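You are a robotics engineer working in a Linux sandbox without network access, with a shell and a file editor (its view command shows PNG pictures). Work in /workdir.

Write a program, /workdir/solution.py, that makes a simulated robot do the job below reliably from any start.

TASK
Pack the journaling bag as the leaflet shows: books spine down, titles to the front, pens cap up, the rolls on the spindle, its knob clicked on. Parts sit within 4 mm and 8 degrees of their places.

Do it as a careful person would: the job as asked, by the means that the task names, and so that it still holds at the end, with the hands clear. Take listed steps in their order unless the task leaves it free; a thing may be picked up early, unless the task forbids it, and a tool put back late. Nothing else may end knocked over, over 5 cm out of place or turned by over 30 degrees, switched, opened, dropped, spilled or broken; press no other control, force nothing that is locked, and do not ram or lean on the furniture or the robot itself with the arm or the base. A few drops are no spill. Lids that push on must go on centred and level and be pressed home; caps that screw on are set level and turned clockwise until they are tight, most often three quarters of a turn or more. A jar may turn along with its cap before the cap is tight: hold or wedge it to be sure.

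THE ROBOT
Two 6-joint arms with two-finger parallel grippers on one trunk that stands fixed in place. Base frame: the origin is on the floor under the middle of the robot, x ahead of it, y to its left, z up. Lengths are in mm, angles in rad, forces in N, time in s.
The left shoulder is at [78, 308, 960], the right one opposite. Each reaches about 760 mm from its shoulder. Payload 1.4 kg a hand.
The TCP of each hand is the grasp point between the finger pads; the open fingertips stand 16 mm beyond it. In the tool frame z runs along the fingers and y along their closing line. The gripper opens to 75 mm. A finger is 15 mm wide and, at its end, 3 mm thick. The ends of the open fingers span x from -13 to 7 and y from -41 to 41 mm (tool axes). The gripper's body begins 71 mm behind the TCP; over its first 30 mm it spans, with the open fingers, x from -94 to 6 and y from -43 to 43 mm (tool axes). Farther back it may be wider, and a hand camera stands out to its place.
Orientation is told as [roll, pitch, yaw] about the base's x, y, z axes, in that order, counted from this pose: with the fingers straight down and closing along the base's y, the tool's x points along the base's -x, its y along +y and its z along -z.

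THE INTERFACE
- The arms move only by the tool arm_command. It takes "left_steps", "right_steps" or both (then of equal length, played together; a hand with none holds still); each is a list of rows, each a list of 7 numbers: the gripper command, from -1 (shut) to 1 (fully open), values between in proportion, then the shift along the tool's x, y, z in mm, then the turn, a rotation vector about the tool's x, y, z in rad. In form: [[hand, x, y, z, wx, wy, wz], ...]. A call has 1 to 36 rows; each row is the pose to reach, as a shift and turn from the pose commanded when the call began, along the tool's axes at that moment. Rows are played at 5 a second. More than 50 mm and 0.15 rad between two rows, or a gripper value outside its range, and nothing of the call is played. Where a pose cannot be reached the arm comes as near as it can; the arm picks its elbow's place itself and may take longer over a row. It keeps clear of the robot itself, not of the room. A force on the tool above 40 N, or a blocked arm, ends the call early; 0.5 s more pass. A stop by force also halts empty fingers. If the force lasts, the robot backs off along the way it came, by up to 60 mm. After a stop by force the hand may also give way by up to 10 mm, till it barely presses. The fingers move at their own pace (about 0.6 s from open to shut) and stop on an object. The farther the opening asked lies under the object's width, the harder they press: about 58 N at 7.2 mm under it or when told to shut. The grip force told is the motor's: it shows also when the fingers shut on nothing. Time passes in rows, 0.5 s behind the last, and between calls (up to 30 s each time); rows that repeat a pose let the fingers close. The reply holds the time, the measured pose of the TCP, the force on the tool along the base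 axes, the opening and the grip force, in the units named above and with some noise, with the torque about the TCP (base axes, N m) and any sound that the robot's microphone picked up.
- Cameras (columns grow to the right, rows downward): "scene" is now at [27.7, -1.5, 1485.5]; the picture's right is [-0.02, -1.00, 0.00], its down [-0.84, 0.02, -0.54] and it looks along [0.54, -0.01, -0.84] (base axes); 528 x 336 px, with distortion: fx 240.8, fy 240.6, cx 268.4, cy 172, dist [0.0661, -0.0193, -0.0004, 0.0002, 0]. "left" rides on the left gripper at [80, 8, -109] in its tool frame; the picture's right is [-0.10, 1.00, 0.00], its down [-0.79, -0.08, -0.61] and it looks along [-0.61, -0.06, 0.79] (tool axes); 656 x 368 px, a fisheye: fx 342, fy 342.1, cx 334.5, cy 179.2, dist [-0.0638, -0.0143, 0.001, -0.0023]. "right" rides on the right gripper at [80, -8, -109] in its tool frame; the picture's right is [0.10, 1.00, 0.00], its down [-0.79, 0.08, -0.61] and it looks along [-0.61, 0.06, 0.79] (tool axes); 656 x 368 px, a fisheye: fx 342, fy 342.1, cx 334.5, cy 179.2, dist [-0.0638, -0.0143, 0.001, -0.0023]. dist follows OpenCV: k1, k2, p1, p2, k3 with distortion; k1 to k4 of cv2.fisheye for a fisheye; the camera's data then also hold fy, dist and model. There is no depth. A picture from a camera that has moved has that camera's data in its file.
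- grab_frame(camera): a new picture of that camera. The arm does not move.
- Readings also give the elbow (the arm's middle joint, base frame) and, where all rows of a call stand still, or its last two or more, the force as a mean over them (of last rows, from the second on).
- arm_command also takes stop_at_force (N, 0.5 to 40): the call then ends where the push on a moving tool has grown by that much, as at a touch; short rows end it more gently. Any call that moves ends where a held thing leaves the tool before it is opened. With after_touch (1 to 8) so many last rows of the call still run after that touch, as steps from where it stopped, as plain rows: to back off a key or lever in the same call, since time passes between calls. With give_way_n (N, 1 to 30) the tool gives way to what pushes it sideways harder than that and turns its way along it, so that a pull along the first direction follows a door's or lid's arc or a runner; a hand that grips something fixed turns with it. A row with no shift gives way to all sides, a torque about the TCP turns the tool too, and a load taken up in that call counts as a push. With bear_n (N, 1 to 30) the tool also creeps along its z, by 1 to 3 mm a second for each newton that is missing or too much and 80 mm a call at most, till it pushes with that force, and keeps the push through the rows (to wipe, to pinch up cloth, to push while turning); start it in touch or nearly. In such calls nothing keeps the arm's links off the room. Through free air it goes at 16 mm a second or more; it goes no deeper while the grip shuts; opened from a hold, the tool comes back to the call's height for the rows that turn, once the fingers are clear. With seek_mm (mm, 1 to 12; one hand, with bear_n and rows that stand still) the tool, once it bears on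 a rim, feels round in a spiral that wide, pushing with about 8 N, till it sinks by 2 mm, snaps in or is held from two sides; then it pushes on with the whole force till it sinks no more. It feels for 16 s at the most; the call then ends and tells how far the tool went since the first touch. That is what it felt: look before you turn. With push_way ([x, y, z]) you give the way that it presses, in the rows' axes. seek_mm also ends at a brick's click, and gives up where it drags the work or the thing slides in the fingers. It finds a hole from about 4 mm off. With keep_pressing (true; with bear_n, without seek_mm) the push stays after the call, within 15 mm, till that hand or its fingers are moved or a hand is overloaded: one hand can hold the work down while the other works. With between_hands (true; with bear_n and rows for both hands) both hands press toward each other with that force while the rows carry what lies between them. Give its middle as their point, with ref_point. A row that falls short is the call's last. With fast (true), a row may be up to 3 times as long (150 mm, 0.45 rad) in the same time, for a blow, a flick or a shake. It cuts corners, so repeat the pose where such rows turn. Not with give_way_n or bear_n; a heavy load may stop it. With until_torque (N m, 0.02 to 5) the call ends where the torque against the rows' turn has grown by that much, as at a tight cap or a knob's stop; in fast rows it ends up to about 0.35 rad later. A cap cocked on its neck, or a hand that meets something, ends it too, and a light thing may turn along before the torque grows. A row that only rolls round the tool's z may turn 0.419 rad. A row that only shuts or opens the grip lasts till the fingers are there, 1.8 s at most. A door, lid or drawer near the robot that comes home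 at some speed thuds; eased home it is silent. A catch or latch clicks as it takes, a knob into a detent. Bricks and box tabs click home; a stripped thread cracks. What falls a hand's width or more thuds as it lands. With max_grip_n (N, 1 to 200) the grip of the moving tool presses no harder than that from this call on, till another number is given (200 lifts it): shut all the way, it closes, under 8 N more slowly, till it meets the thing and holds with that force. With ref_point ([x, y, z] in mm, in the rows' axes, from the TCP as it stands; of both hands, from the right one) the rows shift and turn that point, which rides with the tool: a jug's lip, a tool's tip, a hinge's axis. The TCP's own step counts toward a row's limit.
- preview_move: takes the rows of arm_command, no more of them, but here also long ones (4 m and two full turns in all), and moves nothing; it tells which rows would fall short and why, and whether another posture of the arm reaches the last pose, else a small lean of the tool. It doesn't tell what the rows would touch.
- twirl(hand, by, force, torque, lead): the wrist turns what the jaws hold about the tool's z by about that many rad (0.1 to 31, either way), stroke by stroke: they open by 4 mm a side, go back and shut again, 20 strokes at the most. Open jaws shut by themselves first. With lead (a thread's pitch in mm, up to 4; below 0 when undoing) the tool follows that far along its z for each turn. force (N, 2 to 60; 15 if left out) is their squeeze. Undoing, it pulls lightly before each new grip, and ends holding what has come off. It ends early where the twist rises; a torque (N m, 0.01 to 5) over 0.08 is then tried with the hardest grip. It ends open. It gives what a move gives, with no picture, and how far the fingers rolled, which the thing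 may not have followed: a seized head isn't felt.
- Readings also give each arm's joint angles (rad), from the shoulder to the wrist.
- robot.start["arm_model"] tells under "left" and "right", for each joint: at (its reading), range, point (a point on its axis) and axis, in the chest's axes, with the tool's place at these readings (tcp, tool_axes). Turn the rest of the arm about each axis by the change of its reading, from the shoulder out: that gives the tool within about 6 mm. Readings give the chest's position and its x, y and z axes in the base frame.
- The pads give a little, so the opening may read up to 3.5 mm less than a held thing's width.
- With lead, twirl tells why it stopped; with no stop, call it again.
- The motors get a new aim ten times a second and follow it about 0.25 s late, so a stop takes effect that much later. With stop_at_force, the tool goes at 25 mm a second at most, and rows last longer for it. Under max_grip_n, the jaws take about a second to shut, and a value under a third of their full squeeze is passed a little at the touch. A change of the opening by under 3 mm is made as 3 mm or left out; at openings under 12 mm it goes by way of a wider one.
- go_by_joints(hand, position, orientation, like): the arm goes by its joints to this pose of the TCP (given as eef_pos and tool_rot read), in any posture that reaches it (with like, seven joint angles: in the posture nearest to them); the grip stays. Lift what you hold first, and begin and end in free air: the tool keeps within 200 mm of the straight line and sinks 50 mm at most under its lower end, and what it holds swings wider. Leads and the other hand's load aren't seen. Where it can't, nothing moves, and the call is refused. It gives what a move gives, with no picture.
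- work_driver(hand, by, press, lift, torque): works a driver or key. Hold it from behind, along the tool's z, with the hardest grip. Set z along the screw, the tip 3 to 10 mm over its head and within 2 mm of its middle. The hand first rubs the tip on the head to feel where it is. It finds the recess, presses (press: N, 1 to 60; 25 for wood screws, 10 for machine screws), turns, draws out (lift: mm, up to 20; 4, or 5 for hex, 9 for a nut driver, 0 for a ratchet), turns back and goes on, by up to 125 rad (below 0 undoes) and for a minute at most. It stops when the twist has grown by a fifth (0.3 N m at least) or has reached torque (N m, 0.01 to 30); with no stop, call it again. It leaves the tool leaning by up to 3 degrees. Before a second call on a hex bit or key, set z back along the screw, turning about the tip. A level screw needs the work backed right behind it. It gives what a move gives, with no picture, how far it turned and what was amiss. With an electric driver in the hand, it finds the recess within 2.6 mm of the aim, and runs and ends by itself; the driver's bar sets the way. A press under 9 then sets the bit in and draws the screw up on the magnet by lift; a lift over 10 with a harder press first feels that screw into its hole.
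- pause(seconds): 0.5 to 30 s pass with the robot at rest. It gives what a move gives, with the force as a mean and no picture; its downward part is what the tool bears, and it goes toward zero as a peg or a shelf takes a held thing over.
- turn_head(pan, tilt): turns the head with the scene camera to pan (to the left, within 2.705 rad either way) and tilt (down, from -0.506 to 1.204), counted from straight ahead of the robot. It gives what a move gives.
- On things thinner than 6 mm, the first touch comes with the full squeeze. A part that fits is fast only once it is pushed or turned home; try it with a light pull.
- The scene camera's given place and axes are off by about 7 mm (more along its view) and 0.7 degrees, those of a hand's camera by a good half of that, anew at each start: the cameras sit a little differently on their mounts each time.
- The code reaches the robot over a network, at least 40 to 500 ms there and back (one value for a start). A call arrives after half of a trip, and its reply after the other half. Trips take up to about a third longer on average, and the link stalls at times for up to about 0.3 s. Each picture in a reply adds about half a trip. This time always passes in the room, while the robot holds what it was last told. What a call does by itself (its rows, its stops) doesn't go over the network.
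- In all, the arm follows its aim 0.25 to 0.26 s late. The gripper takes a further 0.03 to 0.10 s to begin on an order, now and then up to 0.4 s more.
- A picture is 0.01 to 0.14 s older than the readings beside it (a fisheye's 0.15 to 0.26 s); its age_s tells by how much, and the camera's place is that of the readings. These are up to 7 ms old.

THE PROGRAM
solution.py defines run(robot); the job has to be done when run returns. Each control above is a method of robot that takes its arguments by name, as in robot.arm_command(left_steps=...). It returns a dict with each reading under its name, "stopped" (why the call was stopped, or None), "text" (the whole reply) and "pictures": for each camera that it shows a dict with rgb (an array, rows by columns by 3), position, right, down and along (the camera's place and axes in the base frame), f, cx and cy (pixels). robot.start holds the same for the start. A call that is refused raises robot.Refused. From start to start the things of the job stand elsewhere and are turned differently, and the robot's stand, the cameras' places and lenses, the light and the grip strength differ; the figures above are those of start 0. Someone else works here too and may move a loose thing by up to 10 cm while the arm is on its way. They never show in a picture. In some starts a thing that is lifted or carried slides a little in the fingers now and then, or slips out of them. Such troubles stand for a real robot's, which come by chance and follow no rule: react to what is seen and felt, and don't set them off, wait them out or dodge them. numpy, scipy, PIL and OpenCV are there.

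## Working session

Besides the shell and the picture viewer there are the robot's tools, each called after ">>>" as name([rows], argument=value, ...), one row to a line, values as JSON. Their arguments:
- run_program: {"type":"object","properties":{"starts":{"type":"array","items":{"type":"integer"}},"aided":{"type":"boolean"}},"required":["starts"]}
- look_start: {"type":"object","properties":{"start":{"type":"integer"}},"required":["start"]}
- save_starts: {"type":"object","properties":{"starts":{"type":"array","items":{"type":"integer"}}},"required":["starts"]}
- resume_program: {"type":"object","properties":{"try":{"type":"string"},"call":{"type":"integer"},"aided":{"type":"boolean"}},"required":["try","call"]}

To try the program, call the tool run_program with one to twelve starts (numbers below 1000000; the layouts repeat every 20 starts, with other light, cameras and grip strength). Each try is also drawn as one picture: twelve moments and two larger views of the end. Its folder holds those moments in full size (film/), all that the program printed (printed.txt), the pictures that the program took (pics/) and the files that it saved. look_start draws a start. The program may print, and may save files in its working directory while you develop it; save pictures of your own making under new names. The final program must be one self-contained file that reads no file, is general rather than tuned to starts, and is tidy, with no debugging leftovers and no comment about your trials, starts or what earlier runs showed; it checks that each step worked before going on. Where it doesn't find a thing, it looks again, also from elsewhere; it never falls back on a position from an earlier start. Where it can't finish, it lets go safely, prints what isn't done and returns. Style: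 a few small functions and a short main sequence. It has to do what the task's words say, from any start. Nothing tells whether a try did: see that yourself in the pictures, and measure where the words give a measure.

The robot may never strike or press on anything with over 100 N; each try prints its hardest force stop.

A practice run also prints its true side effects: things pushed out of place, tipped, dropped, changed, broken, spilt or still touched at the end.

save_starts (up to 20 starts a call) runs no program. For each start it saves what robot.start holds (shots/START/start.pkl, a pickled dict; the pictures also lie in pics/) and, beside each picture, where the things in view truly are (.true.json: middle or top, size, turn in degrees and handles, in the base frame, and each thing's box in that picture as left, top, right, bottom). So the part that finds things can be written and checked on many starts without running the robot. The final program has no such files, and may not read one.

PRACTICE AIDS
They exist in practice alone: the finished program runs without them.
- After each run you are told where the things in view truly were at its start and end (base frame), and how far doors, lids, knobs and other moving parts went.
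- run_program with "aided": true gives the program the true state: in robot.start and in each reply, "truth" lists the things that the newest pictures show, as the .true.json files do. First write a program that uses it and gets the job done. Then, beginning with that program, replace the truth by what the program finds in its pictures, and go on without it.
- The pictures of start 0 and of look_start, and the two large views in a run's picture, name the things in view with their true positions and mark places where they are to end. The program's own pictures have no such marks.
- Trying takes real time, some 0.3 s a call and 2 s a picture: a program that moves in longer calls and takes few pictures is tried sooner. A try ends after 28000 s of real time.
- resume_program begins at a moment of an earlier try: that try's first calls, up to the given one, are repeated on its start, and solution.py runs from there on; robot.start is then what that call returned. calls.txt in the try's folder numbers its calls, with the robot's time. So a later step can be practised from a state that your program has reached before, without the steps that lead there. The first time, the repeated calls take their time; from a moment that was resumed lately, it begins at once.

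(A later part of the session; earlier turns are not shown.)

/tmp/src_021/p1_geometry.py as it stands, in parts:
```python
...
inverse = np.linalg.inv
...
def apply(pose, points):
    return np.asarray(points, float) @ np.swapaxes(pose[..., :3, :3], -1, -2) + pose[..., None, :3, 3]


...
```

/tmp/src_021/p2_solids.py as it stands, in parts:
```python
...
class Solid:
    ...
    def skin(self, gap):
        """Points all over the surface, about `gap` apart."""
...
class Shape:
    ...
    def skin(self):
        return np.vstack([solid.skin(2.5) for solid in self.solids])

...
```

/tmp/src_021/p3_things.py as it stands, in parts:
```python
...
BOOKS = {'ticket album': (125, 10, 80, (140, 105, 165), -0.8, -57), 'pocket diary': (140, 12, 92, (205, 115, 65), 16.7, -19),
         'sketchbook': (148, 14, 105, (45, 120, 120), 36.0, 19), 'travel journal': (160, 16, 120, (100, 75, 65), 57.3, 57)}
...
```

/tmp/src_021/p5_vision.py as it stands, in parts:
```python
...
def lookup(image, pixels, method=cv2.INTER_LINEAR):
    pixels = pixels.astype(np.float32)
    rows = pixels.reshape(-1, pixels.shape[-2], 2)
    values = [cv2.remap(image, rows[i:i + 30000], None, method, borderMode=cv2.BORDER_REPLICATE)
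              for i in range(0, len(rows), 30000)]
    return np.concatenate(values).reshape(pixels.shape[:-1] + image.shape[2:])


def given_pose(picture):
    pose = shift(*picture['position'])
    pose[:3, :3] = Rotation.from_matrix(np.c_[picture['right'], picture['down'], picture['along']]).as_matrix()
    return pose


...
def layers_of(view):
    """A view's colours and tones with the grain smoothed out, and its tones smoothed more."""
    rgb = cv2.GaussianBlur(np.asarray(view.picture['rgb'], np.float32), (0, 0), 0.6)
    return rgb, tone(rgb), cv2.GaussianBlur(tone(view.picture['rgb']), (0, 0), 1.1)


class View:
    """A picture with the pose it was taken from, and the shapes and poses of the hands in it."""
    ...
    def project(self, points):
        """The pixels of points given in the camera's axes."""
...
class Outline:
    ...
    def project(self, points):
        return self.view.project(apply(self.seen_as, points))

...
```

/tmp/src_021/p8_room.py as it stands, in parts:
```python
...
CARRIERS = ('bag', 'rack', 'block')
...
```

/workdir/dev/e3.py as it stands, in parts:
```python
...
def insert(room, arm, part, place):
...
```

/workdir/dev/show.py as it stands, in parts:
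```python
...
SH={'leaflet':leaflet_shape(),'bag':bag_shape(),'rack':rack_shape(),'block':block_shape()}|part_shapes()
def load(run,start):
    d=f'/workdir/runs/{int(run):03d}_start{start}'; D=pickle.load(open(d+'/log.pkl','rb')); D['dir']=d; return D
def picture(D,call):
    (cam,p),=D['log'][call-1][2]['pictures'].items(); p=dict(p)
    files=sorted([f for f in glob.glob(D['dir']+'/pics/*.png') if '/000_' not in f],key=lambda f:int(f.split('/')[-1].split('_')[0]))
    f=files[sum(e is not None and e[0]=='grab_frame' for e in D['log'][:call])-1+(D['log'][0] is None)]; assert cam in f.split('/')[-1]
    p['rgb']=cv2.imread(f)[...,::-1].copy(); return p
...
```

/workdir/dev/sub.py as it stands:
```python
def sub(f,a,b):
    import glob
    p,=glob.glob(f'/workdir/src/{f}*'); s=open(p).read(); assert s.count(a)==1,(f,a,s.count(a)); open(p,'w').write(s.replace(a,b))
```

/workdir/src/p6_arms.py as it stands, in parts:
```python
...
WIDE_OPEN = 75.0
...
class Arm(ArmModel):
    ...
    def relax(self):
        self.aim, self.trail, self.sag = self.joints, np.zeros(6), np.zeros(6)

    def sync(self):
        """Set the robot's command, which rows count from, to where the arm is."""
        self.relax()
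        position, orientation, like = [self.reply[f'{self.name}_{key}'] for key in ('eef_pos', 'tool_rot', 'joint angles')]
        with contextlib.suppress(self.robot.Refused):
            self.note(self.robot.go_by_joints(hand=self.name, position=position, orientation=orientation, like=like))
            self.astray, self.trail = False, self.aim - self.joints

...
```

```bash
cd /workdir/dev; cat > /tmp/ed2.py <<'E'
import sys; sys.path.insert(0,'/workdir/dev')
from sub import sub
sub('p6','''            self.aim, stopped, short = rows[-1], self.reply['stopped'], 'out of reach' in self.reply['text']
            self.astray |= short
            if stopped:
                self.relax()
            elif self.astray:
                self.sync()
            if stopped or short:
                return False
        return True
''','''            self.aim, cut_short = rows[-1], self.reply['stopped'] or 'out of reach' in self.reply['text']
            if cut_short or self.astray:
                self.sync()
            if cut_short:
                return False
        return True
''')
sub('p6','''    def relax(self):
        self.aim, self.trail, self.sag = self.joints, np.zeros(6), np.zeros(6)

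''','')
sub('p6','''        self.relax()
        position,''','''        self.aim, self.trail, self.sag, self.astray = self.joints, np.zeros(6), np.zeros(6), True
        position,''')
sub('p6','''        self.asked, self.astray = WIDE_OPEN, True
''','''        self.asked = WIDE_OPEN
''')
sub('p6','''        gone = self.opening < 0.6 * self.gripped or 'left the tool' in (self.reply['stopped'] or '')
        return gone and self.held is not None and not self.snapped
''','''        return self.slipped and not self.snapped
''')
sub('p6','''self.held, self.gripped, self.snapped = None, 0.0, False''','''self.held, self.gripped, self.slipped, self.snapped = None, 0.0, False, False''')
sub('p6','''        self.held, self.snapped, self.trail, self.sag = None, False, self.aim - self.joints, np.zeros(6)
''','''        self.held, self.slipped, self.snapped = None, False, False
        self.trail, self.sag = self.aim - self.joints, np.zeros(6)
''')
sub('p6','''        if self.held and self.held.name == 'knob':
            self.snapped |= any(sound in str(reply.get('heard')) for sound in ('snap', 'click'))
''','''        if self.held:
            self.slipped |= self.opening < 0.6 * self.gripped or 'left the tool' in (reply['stopped'] or '')
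            self.snapped |= self.held.name == 'knob' and any(sound in str(reply.get('heard')) for sound in ('snap', 'click'))
''')
E
python /tmp/ed2.py; grep -l "left the tool" ../runs/0*/notes.txt; python - <<'E'
import pickle,glob
for f in sorted(glob.glob('/workdir/runs/0[12]*/log.pkl')):
    try: D=pickle.load(open(f,'rb'))
    except Exception: continue
    if not isinstance(D,dict) or 'log' not in D: continue
    H=[(i,e[1].get('pan'),e[1].get('tilt')) for i,e in enumerate(D['log'],1) if isinstance(e,tuple) and e[0]=='turn_head']
    if len(H)>1: print(f.split('/')[-2],H)
E
```

```text
../runs/014_start23/notes.txt
../runs/016_start40/notes.txt
../runs/019_start56/notes.txt
016_start40 [(3, 0, 1.0), (198, 0, 1.0), (207, 0, 1.0)]
017_start41 [(5, 0, 1.0), (257, 0, 1.0), (308, 0, 1.0), (372, 0, 1.0), (432, 0, 1.0)]
017_start42 [(5, 0, 1.0), (281, 0, 1.0), (283, 0.3, 0.9), (285, -0.3, 0.9), (287, 0, 1.15), (289, 0, 1.0), (291, 0.3, 0.9), (293, -0.3, 0.9), (295, 0, 1.15), (297, 0, 1.0), (299, 0.3, 0.9), (301, -0.3, 0.9), (303, 0, 1.15), (305, 0, 1.0), (307, 0.3, 0.9), (309, -0.3, 0.9), (311, 0, 1.15), (313, 0, 1.0), (315, 0.3, 0.9), (317, -0.3, 0.9), (319, 0, 1.15)]
017_start45 [(5, 0, 1.0), (168, 0, 1.0), (238, 0, 1.0), (240, 0.3, 0.9), (242, -0.3, 0.9), (244, 0, 1.15), (246, 0, 1.0), (248, 0.3, 0.9), (250, -0.3, 0.9), (252, 0, 1.15), (254, 0, 1.0), (256, 0.3, 0.9), (258, -0.3, 0.9), (260, 0, 1.15), (262, 0, 1.0), (264, 0.3, 0.9), (266, -0.3, 0.9), (268, 0, 1.15), (270, 0, 1.0), (272, 0.3, 0.9), (274, -0.3, 0.9), (276, 0, 1.15)]
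017_start46 [(5, 0, 1.0), (266, 0, 1.0), (268, 0.3, 0.9), (270, -0.3, 0.9), (272, 0, 1.15), (274, 0, 1.0), (276, 0.3, 0.9), (278, -0.3, 0.9), (280, 0, 1.15), (282, 0, 1.0), (284, 0.3, 0.9), (286, -0.3, 0.9), (288, 0, 1.15), (290, 0, 1.0), (292, 0.3, 0.9), (294, -0.3, 0.9), (296, 0, 1.15), (298, 0, 1.0), (300, 0.3, 0.9), (302, -0.3, 0.9), (304, 0, 1.15)]
017_start47 [(5, 0, 1.0), (87, 0, 1.0), (121, 0, 1.0), (338, 0, 1.0), (389, 0, 1.0), (453, 0, 1.0)]
017_start49 [(5, 0, 1.0), (247, 0, 1.0), (249, 0.3, 0.9), (251, -0.3, 0.9), (253, 0, 1.15), (255, 0, 1.0), (257, 0.3, 0.9), (259, -0.3, 0.9), (261, 0, 1.15), (263, 0, 1.0), (265, 0.3, 0.9), (267, -0.3, 0.9), (269, 0, 1.15), (271, 0, 1.0), (273, 0.3, 0.9), (275, -0.3, 0.9), (277, 0, 1.15), (279, 0, 1.0), (281, 0.3, 0.9), (283, -0.3, 0.9), (285, 0, 1.15)]
018_start41 [(205, 0, 1.0), (254, 0, 1.0), (602, 0, 1.0), (613, 0, 1.0)]
019_start50 [(5, 0, 1.0), (7, 0.3, 0.9)]
019_start51 [(5, 0, 1.0), (354, 0, 1.0), (363, 0, 1.0), (393, 0, 1.0), (402, 0, 1.0), (447, 0, 1.0)]
019_start52 [(5, 0, 1.0), (221, 0, 1.0), (223, 0.3, 0.9), (225, -0.3, 0.9), (227, 0, 1.15), (229, 0, 1.0), (231, 0.3, 0.9), (233, -0.3, 0.9), (235, 0, 1.15), (237, 0, 1.0), (239, 0.3, 0.9), (241, -0.3, 0.9), (243, 0, 1.15), (245, 0, 1.0), (247, 0.3, 0.9), (249, -0.3, 0.9), (251, 0, 1.15)]
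019_start53 [(5, 0, 1.0), (269, 0, 1.0), (463, 0, 1.0), (582, 0, 1.0)]
019_start54 [(5, 0, 1.0), (200, 0, 1.0)]
019_start55 [(5, 0, 1.0), (61, 0, 1.0), (397, 0, 1.0), (442, 0, 1.0), (505, 0, 1.0), (552, 0, 1.0), (615, 0, 1.0), (660, 0, 1.0), (723, 0, 1.0), (768, 0, 1.0)]
019_start57 [(5, 0, 1.0), (218, 0, 1.0), (220, 0.3, 0.9), (222, -0.3, 0.9), (224, 0, 1.15), (226, 0, 1.0), (228, 0.3, 0.9), (230, -0.3, 0.9), (232, 0, 1.15), (234, 0, 1.0), (236, 0.3, 0.9), (238, -0.3, 0.9), (240, 0, 1.15), (242, 0, 1.0), (244, 0.3, 0.9), (246, -0.3, 0.9), (248, 0, 1.15)]
019_start58 [(5, 0, 1.0), (146, 0, 1.0), (420, 0, 1.0), (465, 0, 1.0), (512, 0, 1.0), (521, 0, 1.0), (551, 0, 1.0), (560, 0, 1.0)]
019_start59 [(5, 0, 1.0), (125, 0, 1.0), (231, 0, 1.0), (233, 0.3, 0.9), (235, -0.3, 0.9), (237, 0, 1.15), (239, 0, 1.0), (241, 0.3, 0.9), (243, -0.3, 0.9), (245, 0, 1.15), (247, 0, 1.0), (249, 0.3, 0.9), (251, -0.3, 0.9), (253, 0, 1.15), (255, 0, 1.0), (257, 0.3, 0.9), (259, -0.3, 0.9), (261, 0, 1.15)]
020_start60 [(5, 0, 1.0), (272, 0, 1.0), (305, 0, 1.0), (338, 0, 1.0), (371, 0, 1.0)]
020_start61 [(5, 0, 1.0), (74, 0, 1.0), (83, 0, 1.0), (92, 0, 1.0), (101, 0, 1.0), (110, 0, 1.0)]
020_start63 [(5, 0, 1.0), (348, 0, 1.0), (462, 0, 1.0)]
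020_start65 [(5, 0, 1.0), (175, 0, 1.0), (450, 0, 1.0), (477, 0, 1.0), (507, 0, 1.0), (537, 0, 1.0), (572, 0, 1.0)]
020_start67 [(5, 0, 1.0), (119, 0, 1.0), (351, 0, 1.0)]
```

```bash
cd /workdir/dev; export OMP_NUM_THREADS=1 OPENBLAS_NUM_THREADS=1; cat > s71.py <<'E'
from show import *
def sample(v,pts): return lookup(layers_of(v)[2],v.project(apply(inverse(v.pose),pts))[None])[0]
for run,s,a,b in ((20,61,6,75),(19,55,6,62),(20,67,6,120),(19,59,6,126),(19,52,222,230),(19,57,219,227),(20,60,273,306),(19,58,513,522),(19,51,355,364),(20,65,6,176)):
    D=load(run,s); V=[View(p,given_pose(p),[]) for p in (picture(D,a),picture(D,b))]
    P=[x for x in D['shots'] if x['call']<=a][-1]['poses']; out=[]
    for n in CARRIERS:
        pts=apply(P[n],SH[n].skin[::20]); A,B=[sample(v,pts) for v in V]
        cc=lambda A,B:np.corrcoef((A-A.mean(0)).ravel(),(B-B.mean(0)).ravel())[0,1]
        out.append(f'{n} {cc(A,B):.3f} (x+5 {cc(A,sample(V[1],pts+(5,0,0))):.2f} y+5 {cc(A,sample(V[1],pts+(0,5,0))):.2f} y+10 {cc(A,sample(V[1],pts+(0,10,0))):.2f})')
    print(s,a,b,*out)
E
python s71.py
```

```text
61 6 75 bag -0.194 (x+5 -0.19 y+5 -0.21 y+10 -0.24) rack 0.397 (x+5 0.41 y+5 0.39 y+10 0.36) block 0.060 (x+5 0.08 y+5 0.11 y+10 0.14)
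55 6 62 bag 0.059 (x+5 0.07 y+5 0.04 y+10 0.01) rack 0.589 (x+5 0.57 y+5 0.58 y+10 0.55) block 0.996 (x+5 0.94 y+5 0.92 y+10 0.75)
67 6 120 bag 0.554 (x+5 0.56 y+5 0.64 y+10 0.70) rack 0.135 (x+5 0.17 y+5 0.14 y+10 0.11) block 0.859 (x+5 0.80 y+5 0.82 y+10 0.72)
59 6 126 bag 0.720 (x+5 0.62 y+5 0.67 y+10 0.56) rack 0.361 (x+5 0.20 y+5 0.35 y+10 0.28) block 0.998 (x+5 0.90 y+5 0.94 y+10 0.82)
52 222 230 bag 0.973 (x+5 0.94 y+5 0.95 y+10 0.84) rack 0.991 (x+5 0.67 y+5 0.90 y+10 0.69) block 0.996 (x+5 0.94 y+5 0.96 y+10 0.85)
57 219 227 bag 0.972 (x+5 0.96 y+5 0.95 y+10 0.86) rack 0.994 (x+5 0.79 y+5 0.94 y+10 0.81) block 0.979 (x+5 0.95 y+5 0.97 y+10 0.95)
60 273 306 bag 1.000 (x+5 0.93 y+5 0.96 y+10 0.86) rack 0.990 (x+5 0.81 y+5 0.87 y+10 0.70) block 0.999 (x+5 0.93 y+5 0.92 y+10 0.73)
58 513 522 bag 1.000 (x+5 0.94 y+5 0.95 y+10 0.82) rack 0.998 (x+5 0.84 y+5 0.95 y+10 0.84) block 0.999 (x+5 0.92 y+5 0.88 y+10 0.59)
51 355 364 bag 0.999 (x+5 0.91 y+5 0.93 y+10 0.78) rack 0.998 (x+5 0.79 y+5 0.92 y+10 0.79) block 0.998 (x+5 0.91 y+5 0.92 y+10 0.77)
65 6 176 bag 0.678 (x+5 0.57 y+5 0.66 y+10 0.55) rack 0.294 (x+5 0.10 y+5 0.28 y+10 0.22) block 0.999 (x+5 0.88 y+5 0.90 y+10 0.73)
```

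```bash
cd /workdir/dev; export OMP_NUM_THREADS=1 OPENBLAS_NUM_THREADS=1; cat > s72.py <<'E'
import sys; sys.argv=[sys.argv[0],'20']
from s61 import *
for e in E:
    if e['name'] in (*BOOKS,'ink pad','peg stamp') and len(e['steps'])>1:
        sh=np.linalg.norm(e['landing'])/e['P'][1]
        print(e['name'][:6],e['start'],'+' if e['ok'] else '-',f'share {sh**(1/.6):.2f}',np.degrees(e['lean']).round(),e['P'][2:5],' | '.join(str(s[:3].round(1)) for s in e['steps'][1:]),'yaw',np.degrees(e['steps'][0][5]).round(1))
E
python s72.py | sed 's/  */ /g; s/\[ /[/g; s/ \]/]/g' | sort -s -k1,1 | cut -c1-130
```

```text
ink pa 60 + share 1.00 [-3. -6.] (1.5, 0.45, 0.0) [2.7 2.5 -1.8] | [0.6 1.2 -2.] | [-0.4 -0.3 -17.7] yaw 0.3
ink pa 62 - share 1.00 [5. -8.] (5.0, 1.5, 1.75) [-4.2 3.1 -1.9] | [-1.7 2.5 -2.] | [-2.3 2.2 -2.3] yaw 0.3
ink pa 62 + share 1.00 [5. -8.] (1.5, 0.9, 0.22) [-1.9 2.8 -1.5] | [2. -2. -3.] | [-1.1 0.3 -14.5] yaw 0.1
ink pa 63 + share 1.00 [-5. -8.] (3.0, 1.8, 0.45) [1.5 0.4 -3.4] | [-1.6 -1.8 -8.8] | [0.7 -1.5 -15.6] yaw 0.3
ink pa 65 + share 0.70 [4. -7.] (3.0, 1.8, 0.0) [-1.1 -0.8 -4.7] | [2. -2.6 -5.5] | [-0.3 -0.7 -9.9] yaw -0.1
ink pa 66 - share 1.00 [-5. 8.] (5.0, 1.5, 0.75) [1.9 -4.5 -2.2] | [0.3 -3.5 -2.4] | [0.3 -2.7 -3.1] yaw 0.1
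ink pa 66 + share 1.00 [3. 6.] (5.0, 3.0, 1.75) [-1. -5.1 -1.6] | [1.4 -1.4 -2.2] | [0.9 -0.1 -14.2] yaw -0.0
ink pa 67 - share 0.70 [-4. -7.] (3.0, 2.7, 0.45) [1.5 2.4 -1.6] | [-0.6 0. -1.9] | [-0.4 1.4 -2.1] yaw 0.6
ink pa 67 + share 1.00 [5. -8.] (5.0, 4.5, 0.0) [-2.7 5.1 -1.4] | [3. -3.3 -7.2] | [-1.1 0.3 -18.9] yaw 0.3
ink pa 69 - share 1.00 [3. -6.] (1.5, 0.9, 0.52) [-3.5 2.7 -1.8] | [-2.2 2. -1.9] | [-2.6 1.6 -2.] yaw 0.1
ink pa 69 + share 1.00 [3. -6.] (3.0, 1.8, 0.0) [-4.4 3.9 -1.4] | [0.3 -1.1 -2.4] | [0.6 1.5 -14.8] yaw 0.4
peg st 60 - share 1.00 [-6. -6.] (3.0, 0.9, 1.05) [3.3 2.6 -1.7] | [0.9 1.3 -2.2] | [1.4 1.2 -3.3] yaw 1.0
peg st 60 - share 1.00 [11. -11.] (3.0, 0.9, 0.45) [-1.2 1.4 -2.2] | [0.4 1.6 -2.3] | [-0.2 0.9 -3.9] yaw -1.2
peg st 60 - share 1.00 [-8. -8.] (1.5, 0.9, 0.52) [3.3 3.3 -2.3] | [0.3 -0. -2.2] | [0.7 0.9 -4.1] yaw 0.5
peg st 60 - share 1.00 [-8. -8.] (1.5, 1.35, 0.22) [3.9 1.5 -1.4] | [1. 0.4 -1.4] | [1.6 1.2 -3.5] yaw 0.9
peg st 60 - share 1.00 [-11. -11.] (1.5, 1.35, 0.52) [4.3 5.8 -1.6] | [1.6 3.7 -1.8] | [1.7 4.2 -4.] yaw 1.4
peg st 60 + share 1.00 [-6. -6.] (1.5, 1.35, 0.0) [2.5 -0.4 -1.6] | [-2.4 -1. -3.8] | [0.2 -2.6 -20.4] yaw 0.7
peg st 62 - share 1.00 [-11. -11.] (1.5, 0.45, 0.0) [2.5 3.8 -0.4] | [1.5 1.9 -0.4] | [1. 1.7 -1.1] yaw 0.4
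peg st 62 + share 1.00 [-11. -11.] (3.0, 1.8, 0.45) [2.4 0.2 -0.8] | [0.3 -0.2 -1.2] | [-0.9 -1. -15.9] yaw 0.2
peg st 63 + share 1.00 [-6. -6.] (5.0, 1.5, 1.75) [1.1 -1.6 -8.2] | [-0.2 -2.6 -8.2] | [0.1 -2. -16.6] yaw 0.4
peg st 65 + share 1.00 [-6. -6.] (5.0, 3.0, 0.75) [-0.9 2. -0.7] | [-2.4 -3.2 -3.9] | [-0.9 0.2 -9.4] yaw 0.1
peg st 66 - share 1.00 [-8. -8.] (5.0, 1.5, 0.0) [2.1 1.7 -2.9] | [0.6 -0. -3.2] | [0.9 -0.2 -2.5] yaw 0.5
peg st 66 + share 1.00 [-8. -8.] (5.0, 3.0, 0.75) [2.2 0.8 -3.3] | [-1.6 -5.3 -5.6] | [-0. -1.4 -20.3] yaw 0.3
peg st 67 + share 1.00 [11. -11.] (1.5, 0.45, 0.22) [-2.5 2.2 -1.6] | [1. 1.1 -2.3] | [0.6 -1.8 -21.5] yaw 1.0
peg st 69 - share 1.00 [8. 8.] (3.0, 1.8, 0.0) [-2. -3.7 -0.6] | [-0.7 -1.7 -0.6] | [-1.8 -2.6 -0.5] yaw 0.1
peg st 69 + share 1.00 [8. 8.] (3.0, 2.7, 0.0) [-0.9 -1.2 -1.1] | [2. 2.7 -3.8] | [1.2 -0.8 -18.] yaw -0.1
pocket 60 + share 1.00 [-1. 8.] (5.0, 3.0, 1.75) [2.7 -3.1 -2.6] | [-0.5 4.4 -3.3] | [2.4 -1.3 -24.9] yaw 0.2
pocket 62 + share 1.00 [-1. 6.] (3.0, 1.8, 0.0) [4.3 -1.7 -12.9] | [1.5 0.8 -13.8] | [1.9 -1.1 -19.6] yaw -0.4
pocket 63 + share 1.00 [1. 8.] (3.0, 2.7, 0.45) [-0.5 -1. -9.5] | [5. 2.4 -11.4] | [0.2 -0.8 -20.1] yaw -0.5
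pocket 64 + share 1.00 [-1. 8.] (5.0, 1.5, 1.75) [0.8 -1.5 -15.8] | [-0.4 0.3 -23.8] | [-0.4 -0.8 -23.] yaw -0.1
pocket 65 + share 1.00 [-1. 8.] (3.0, 2.7, 0.0) [3.9 -1.3 -6.4] | [2.2 1.4 -14.2] | [2.3 -1. -21.5] yaw -0.1
pocket 66 + share 1.00 [-1. 6.] (1.5, 0.45, 0.52) [0.4 -3. -15.6] | [-0.8 -1.8 -15.] | [-1. -2.3 -20.7] yaw 0.1
pocket 67 + share 1.00 [-1. 6.] (1.5, 0.45, 0.22) [0.1 -4.2 -1.5] | [1.9 1.6 -9.5] | [4.6 0.3 -22.4] yaw -0.2
pocket 68 + share 1.00 [1. 6.] (3.0, 2.7, 0.0) [-2.2 -1.6 -2.1] | [4.7 5.5 -2.6] | [1.8 -0.6 -13.8] yaw 0.0
pocket 69 + share 1.00 [-1. 6.] (5.0, 3.0, 0.75) [6.2 -2.3 -16.8] | [2.3 -0.8 -18.3] | [5.6 -1.7 -21.] yaw -0.1
sketch 60 + share 1.00 [1. 8.] (5.0, 1.5, 1.75) [0.8 -1.3 -25.6] | [1.8 0.4 -30.3] | [3. -0.2 -26.2] yaw 0.8
sketch 62 + share 1.00 [-1. 6.] (3.0, 2.7, 0.45) [1.9 -1.1 -12.1] | [-1.2 1.4 -14.] | [0.5 -2.1 -22.1] yaw -0.5
sketch 63 + share 1.00 [-1. 6.] (1.5, 0.9, 0.22) [3. -1. -6.5] | [-1.6 0.5 -8.8] | [0.4 -1.1 -18.6] yaw -0.2
sketch 64 + share 1.00 [-1. 11.] (3.0, 0.9, 1.05) [1.2 -1.2 -10.] | [1. 0.2 -17.9] | [-0.5 -0.8 -24.3] yaw -1.0
sketch 65 + share 1.00 [-1. 6.] (1.5, 1.35, 0.52) [2.8 -2. -4.4] | [-0.6 0.9 -10.6] | [0.6 -1.8 -20.2] yaw 0.2
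sketch 66 + share 1.00 [-1. 6.] (5.0, 1.5, 0.0) [-1.3 -3.7 -18.5] | [-2. 0.8 -23.1] | [-1.5 -2.3 -19.3] yaw -0.1
sketch 67 + share 1.00 [-1. 8.] (5.0, 3.0, 0.75) [0.1 1.9 -28.] | [-4.3 3. -34.6] | [-13. 0.1 -36.8] yaw -0.3
sketch 68 + share 1.00 [1. 11.] (1.5, 0.45, 0.52) [-2.8 -1.6 -5.7] | [0.5 -0.1 -9.4] | [1.3 -1.9 -23.1] yaw 0.2
sketch 69 - share 1.00 [-1. 11.] (5.0, 1.5, 0.0) [4.3 1.5 0.9] | [0.7 4.1 0.4] | [1.6 4.6 -4.3] yaw -0.2
sketch 69 + share 1.00 [-1. 11.] (5.0, 1.5, 0.75) [5.1 -3. -15.] | [3. -1.7 -16.3] | [4.6 -1.9 -20.9] yaw -0.8
ticket 60 + share 1.00 [-1. -6.] (1.5, 1.35, 0.0) [5. 1.7 -2.4] | [2.9 0.7 -2.6] | [1.1 0. -19.5] yaw -0.3
ticket 62 + share 1.00 [-1. -8.] (3.0, 1.8, 0.45) [1.8 0.3 -5.2] | [-3.9 -2.1 -14.5] | [0.1 -1.8 -20.6] yaw 0.2
ticket 63 + share 1.00 [-1. -8.] (1.5, 1.35, 0.0) [2.4 1. -7.8] | [-2. -1.2 -10.2] | [0.8 0.1 -18.9] yaw 0.1
ticket 64 + share 1.00 [-2. -11.] (3.0, 2.7, 1.05) [0.9 0.2 -9.2] | [-1.3 -0.9 -14.1] | [0.7 -3.3 -24.] yaw -0.2
ticket 65 + share 1.00 [-1. -8.] (5.0, 3.0, 0.0) [1.2 -0.1 -12.9] | [-1.7 -0.8 -15.2] | [1. -2.6 -18.4] yaw -0.1
ticket 66 + share 1.00 [-1. -8.] (1.5, 0.45, 0.22) [0.5 -0.7 -5.3] | [-2. -0.4 -10.] | [-0.5 -1.7 -19.] yaw 0.4
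ticket 67 + share 1.00 [-1. -6.] (3.0, 0.9, 1.05) [5.5 0.4 -11.8] | [4.4 -0.5 -15.1] | [3. -1.5 -22.9] yaw -0.0
ticket 68 + share 1.00 [1. -6.] (3.0, 0.9, 1.05) [-3.1 -0.4 -6.7] | [2.5 -2.1 -11.6] | [1.5 -1.2 -18.6] yaw -0.4
ticket 69 + share 1.00 [2. -11.] (5.0, 1.5, 0.0) [-1.5 -0.9 -8.8] | [-0.8 -2.2 -9.] | [-1.8 -1.4 -8.9] yaw -0.1
ticket 69 + share 1.00 [2. -11.] (5.0, 4.5, 1.75) [-3.6 -0.1 -10.9] | [4.8 -1.5 -13.2] | [-0.1 -2.8 -18.4] yaw 0.2
travel 60 + share 1.00 [1. 11.] (1.5, 1.35, 0.52) [3.2 -2.5 0.9] | [2.3 0.1 -4.2] | [-0.7 1.1 -24.6] yaw -0.8
travel 62 + share 1.00 [1. 8.] (5.0, 1.5, 1.75) [-0.3 -0.8 -16.3] | [3.2 0.1 -27.6] | [-1.2 -0.4 -21.5] yaw -0.7
travel 63 + share 1.00 [-1. 8.] (5.0, 4.5, 0.0) [1.5 -1.5 -13.6] | [-1.7 2.1 -16.] | [0.6 -1.1 -22.] yaw -0.1
travel 64 + share 1.00 [-1. 6.] (1.5, 1.35, 0.22) [0. -1.6 -9.] | [-1. 2.3 -14.] | [-2.4 -0.8 -34.8] yaw -0.4
travel 65 - share 0.00 [0. -0.] (5.0, 3.0, 0.0) [-1.1 0.2 -2.7] | [7. -1. -5.] | [5. -0.2 -4.6] yaw 0.3
travel 65 - share 0.00 [0. -0.] (3.0, 0.9, 0.45) [-1.9 -1.4 -1.8] | [-0.9 -0.3 -1.4] | [-1.5 0.3 -2.4] yaw -0.1
travel 65 - share 0.00 [0. 0.] (3.0, 0.9, 0.45) [-2.1 -1.9 -1.3] | [-0.4 -1.1 -1.1] | [-0.5 -0.5 -2.2] yaw -0.1
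travel 65 - share 0.45 [0. 3.] (1.5, 0.45, 0.0) [-1.9 -0.8 -0.6] | [-0.8 -0.5 -0.6] | [-4. 1.3 -1.5] yaw 0.0
travel 65 - share 0.00 [-0. 0.] (3.0, 1.8, 1.05) [-3.9 -1.2 -1.7] | [0.1 -1. -1.5] | [0.2 0.8 -3.7] yaw 0.0
travel 65 - share 0.45 [-0. 3.] (1.5, 1.35, 0.0) [-2.6 -1.2 -0.7] | [-3.7 0.7 -1.1] | [-0.8 1.1 -4.6] yaw 0.2
travel 65 + share 0.00 [-0. 0.] (1.5, 1.35, 0.22) [0.3 0.2 -1.5] | [1. -1.9 -2.3] | [1.6 0. -18.6] yaw 0.3
travel 66 + share 1.00 [1. 6.] (3.0, 0.9, 0.0) [-4.2 -2. -25.2] | [0.2 4.1 -14.1] | [-3.8 -1.7 -21.5] yaw -0.2
travel 67 + share 0.00 [0. 0.] (5.0, 3.0, 0.0) [-2.1 0. -18.3] | [-0.5 -0.5 -22.4] yaw 0.3
travel 68 + share 0.70 [1. 7.] (5.0, 4.5, 1.75) [-2.9 -1.6 -7.4] | [8.7 4.5 -23.2] | [6.2 0.1 -23.4] yaw 0.6
travel 69 + share 0.00 [-0. -0.] (5.0, 3.0, 0.75) [0.7 -3.5 -16.5] | [0.9 -2.9 -20.9] yaw -0.0
```

```bash
cd /workdir; wc -l src/*.py; cat src/p6_arms.py
```

```text
  120 src/p1_geometry.py
  132 src/p2_solids.py
  139 src/p3_things.py
  152 src/p4_belief.py
  326 src/p5_vision.py
  153 src/p6_arms.py
  241 src/p7_paths.py
  281 src/p8_room.py
  373 src/p9_job.py
 1917 total


# ---------------------------------------------------------------- driving an arm

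JOINT_RANGE = np.array([[-2.5, -1.45, 0.45, -1.41, 0.1, -1.98], [2.9, 2.0, 2.9, 1.41, 3.04, 1.98]])
FRICTION = np.array([4, 15, 9, 7, 6, 6]) / 1000     # how far each joint trails its command
SAG = np.array([10, 20, 15, 30, 30, 15]) / 1000      # the most that it hangs back beyond that
STIFFNESS = np.array([80, 80, 80, 10, 10, 10])       # N m per rad
STRETCH = np.array([0, -0.5, 1, -0.5, 0, 0])         # with a straight elbow, the joints move the tool least this way
CAMERA_SPREAD = np.array([2, 2, 4, 0.005, 0.005, 0.005])
WIDE_OPEN = 75.0
PAD = 8.0           # the middle of the finger pads lies this far beyond the TCP


class Mishap(Exception):
    """A step did not go as it should; `thing` is the one whose place is in doubt since."""

    def __init__(self, message, thing=None):
        super().__init__(message)
        self.thing = thing


class Missed(Mishap):
    """A thing is not where it was thought to be."""

    def __init__(self, thing):
        super().__init__(f'the {thing.name} is not where it was', thing)


def way_along(poses):
    """The way gone along a row of poses; a turn counts as at the end of a long lever."""
    steps = step_of(inverse(poses[:-1]) @ poses[1:])
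    return np.r_[0, np.cumsum(np.maximum(np.linalg.norm(steps[:, :3], axis=1), 330 * np.linalg.norm(steps[:, 3:], axis=1)))]


class Arm(ArmModel):
    """An arm with its gripper and camera. The joint angles last commanded, `aim`, lead those
    that are meant by the `trail` of friction and by the `sag` that is left."""

    def __init__(self, robot, belief, name):
        super().__init__(belief, 1 if name == 'right' else -1)
        self.robot, self.name, self.parked = robot, name, False
        self.held, self.gripped, self.slipped, self.snapped = None, 0.0, False, False
        self.note(robot.start)
        self.mount = inverse(forward(self.side, self.joints)) @ given_pose(robot.start['pictures'][name])
        self.camera = Node(belief, self.mount, CAMERA_SPREAD, self)
        self.asked = WIDE_OPEN
        self.sync()

    @property
    def shape(self):
        return gripper_shape(self.side, round(self.opening, 1))

    @property
    def meant(self):
        return self.aim - self.trail - self.sag

    @property
    def range(self):
        """The joints' range as they read it; the wrist's stop lies where it truly is."""
        return JOINT_RANGE - np.eye(6)[3] * max(self.errors[3], -0.04)

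    @property
    def has_dropped(self):
        return self.slipped and not self.snapped

    def leeway(self, joints):
        return np.minimum(joints - self.range[0], self.range[1] - joints).min(-1)

    def sync(self):
        """Set the robot's command, which rows count from, to where the arm is."""
        self.aim, self.trail, self.sag, self.astray = self.joints, np.zeros(6), np.zeros(6), True
        position, orientation, like = [self.reply[f'{self.name}_{key}'] for key in ('eef_pos', 'tool_rot', 'joint angles')]
        with contextlib.suppress(self.robot.Refused):
            self.note(self.robot.go_by_joints(hand=self.name, position=position, orientation=orientation, like=like))
            self.astray, self.trail = False, self.aim - self.joints

    def forget(self):
        self.absorb(self.USUAL - self.errors)
        self.belief.fade(self.slots, self.SPREAD)
        self.camera.put(self.mount, CAMERA_SPREAD, self)

    def unload(self):
        self.held.shape = self.held.free_shape
        self.held, self.slipped, self.snapped = None, False, False
        self.trail, self.sag = self.aim - self.joints, np.zeros(6)

    def note(self, reply):
        reading = shift(*reply[self.name + '_eef_pos'])
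        reading[:3, :3] = Rotation.from_euler('xyz', reply[self.name + '_tool_rot']).as_matrix()
        self.read(reading @ DOWN)
        self.reply, self.opening = reply, reply[self.name + '_gripper_width']
        self.force = np.array(reply[self.name + '_force'])
        if self.held:
            self.slipped |= self.opening < 0.6 * self.gripped or 'left the tool' in (reply['stopped'] or '')
            self.snapped |= self.held.name == 'knob' and any(sound in str(reply.get('heard')) for sound in ('snap', 'click'))

    def play(self, path, **options):
        """Command joint angles row by row. Tells whether all were played."""
        for rows in np.array_split(path, (len(path) + 35) // 36):
            steps = step_of(inverse(forward(self.side, self.aim)) @ forward(self.side, rows))
            steps = np.c_[np.full(len(rows), self.asked / WIDE_OPEN * 2 - 1), steps]
            self.note(self.robot.arm_command(**{self.name + '_steps': steps.tolist()}, **options))
            self.aim, cut_short = rows[-1], self.reply['stopped'] or 'out of reach' in self.reply['text']
            if cut_short or self.astray:
                self.sync()
            if cut_short:
                return False
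        return True

    def paced(self, path, pace):
        """Rows along a path of joint angles, `pace` apart, that start and end gently."""
        path = np.vstack([self.meant, path])
        way = way_along(forward(self.side, path)) + 1e-6 * np.arange(len(path))
        count = int(way[-1] / pace) + 3
        speed = np.minimum(np.minimum(np.arange(count), np.arange(count)[::-1]) + 1, 3)
        return np.stack([np.interp(np.cumsum(speed) / speed.sum() * way[-1], way, joint) for joint in path.T], 1)

    def follow(self, path, pace=32.0, touching=False, drive=0.0):
        """Go along a path of joint angles, with each joint led by as much as it trails, the way it moves or
        is driven. Unless the tool is to touch something, it has to get there, and what it falls short by is learnt."""
        rows, leads = self.paced(np.clip(path, *self.range), pace), []
        for move in np.diff(np.vstack([self.meant, rows]), axis=0):
            self.trail = np.clip(self.trail + 3 * move + drive, -FRICTION, FRICTION)
            leads.append(self.trail + self.sag)
        rows = rows + leads
        played = self.play(np.vstack([rows, rows[-1]]))
        if self.has_dropped:
            raise Mishap(f'the {self.held.name} has slipped out')
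        if not played and not self.snapped:
            raise Mishap(f'the {self.name} arm was stopped')
        if not touching:
            if np.linalg.norm((forward(self.side, self.meant) - forward(self.side, self.joints))[:3, 3]) > (32 if self.held else 22):
                raise Mishap(f'the {self.name} arm is held up')
            idle = STRETCH * np.exp(-(2 * self.joints[2] - 0.5) ** 2) / (STRETCH @ STRETCH)
            lag = self.aim - self.joints - idle * ((self.meant - self.joints) @ STRETCH)
            self.trail = np.where(np.abs(self.trail) < FRICTION, np.clip(lag - self.sag, -FRICTION, FRICTION), self.trail)
            self.sag = np.clip(self.sag + 0.75 * (lag - self.trail - self.sag), -SAG, SAG)
            self.trail = lag - self.sag

    def give(self, joints, point, forces):
        """How far the command has to lead the joints for a point of the tool to push with some forces."""
        spots = apply(forward(self.side, joints[:, None] + 1e-3 * np.eye(7, 6, -1)), [point])[..., 0, :]
        return dot(spots[:, 1:] - spots[:, :1], forces[:, None]) / STIFFNESS

    def set_grip(self, opening, **options):
        self.asked = float(np.clip(opening, 0, WIDE_OPEN))
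        self.play(np.tile(self.aim, (3, 1)), **options)

    def photo(self):
        picture = self.robot.grab_frame(camera=self.name)['pictures'][self.name]
        self.read(given_pose(picture) @ inverse(self.mount))
        return picture
```

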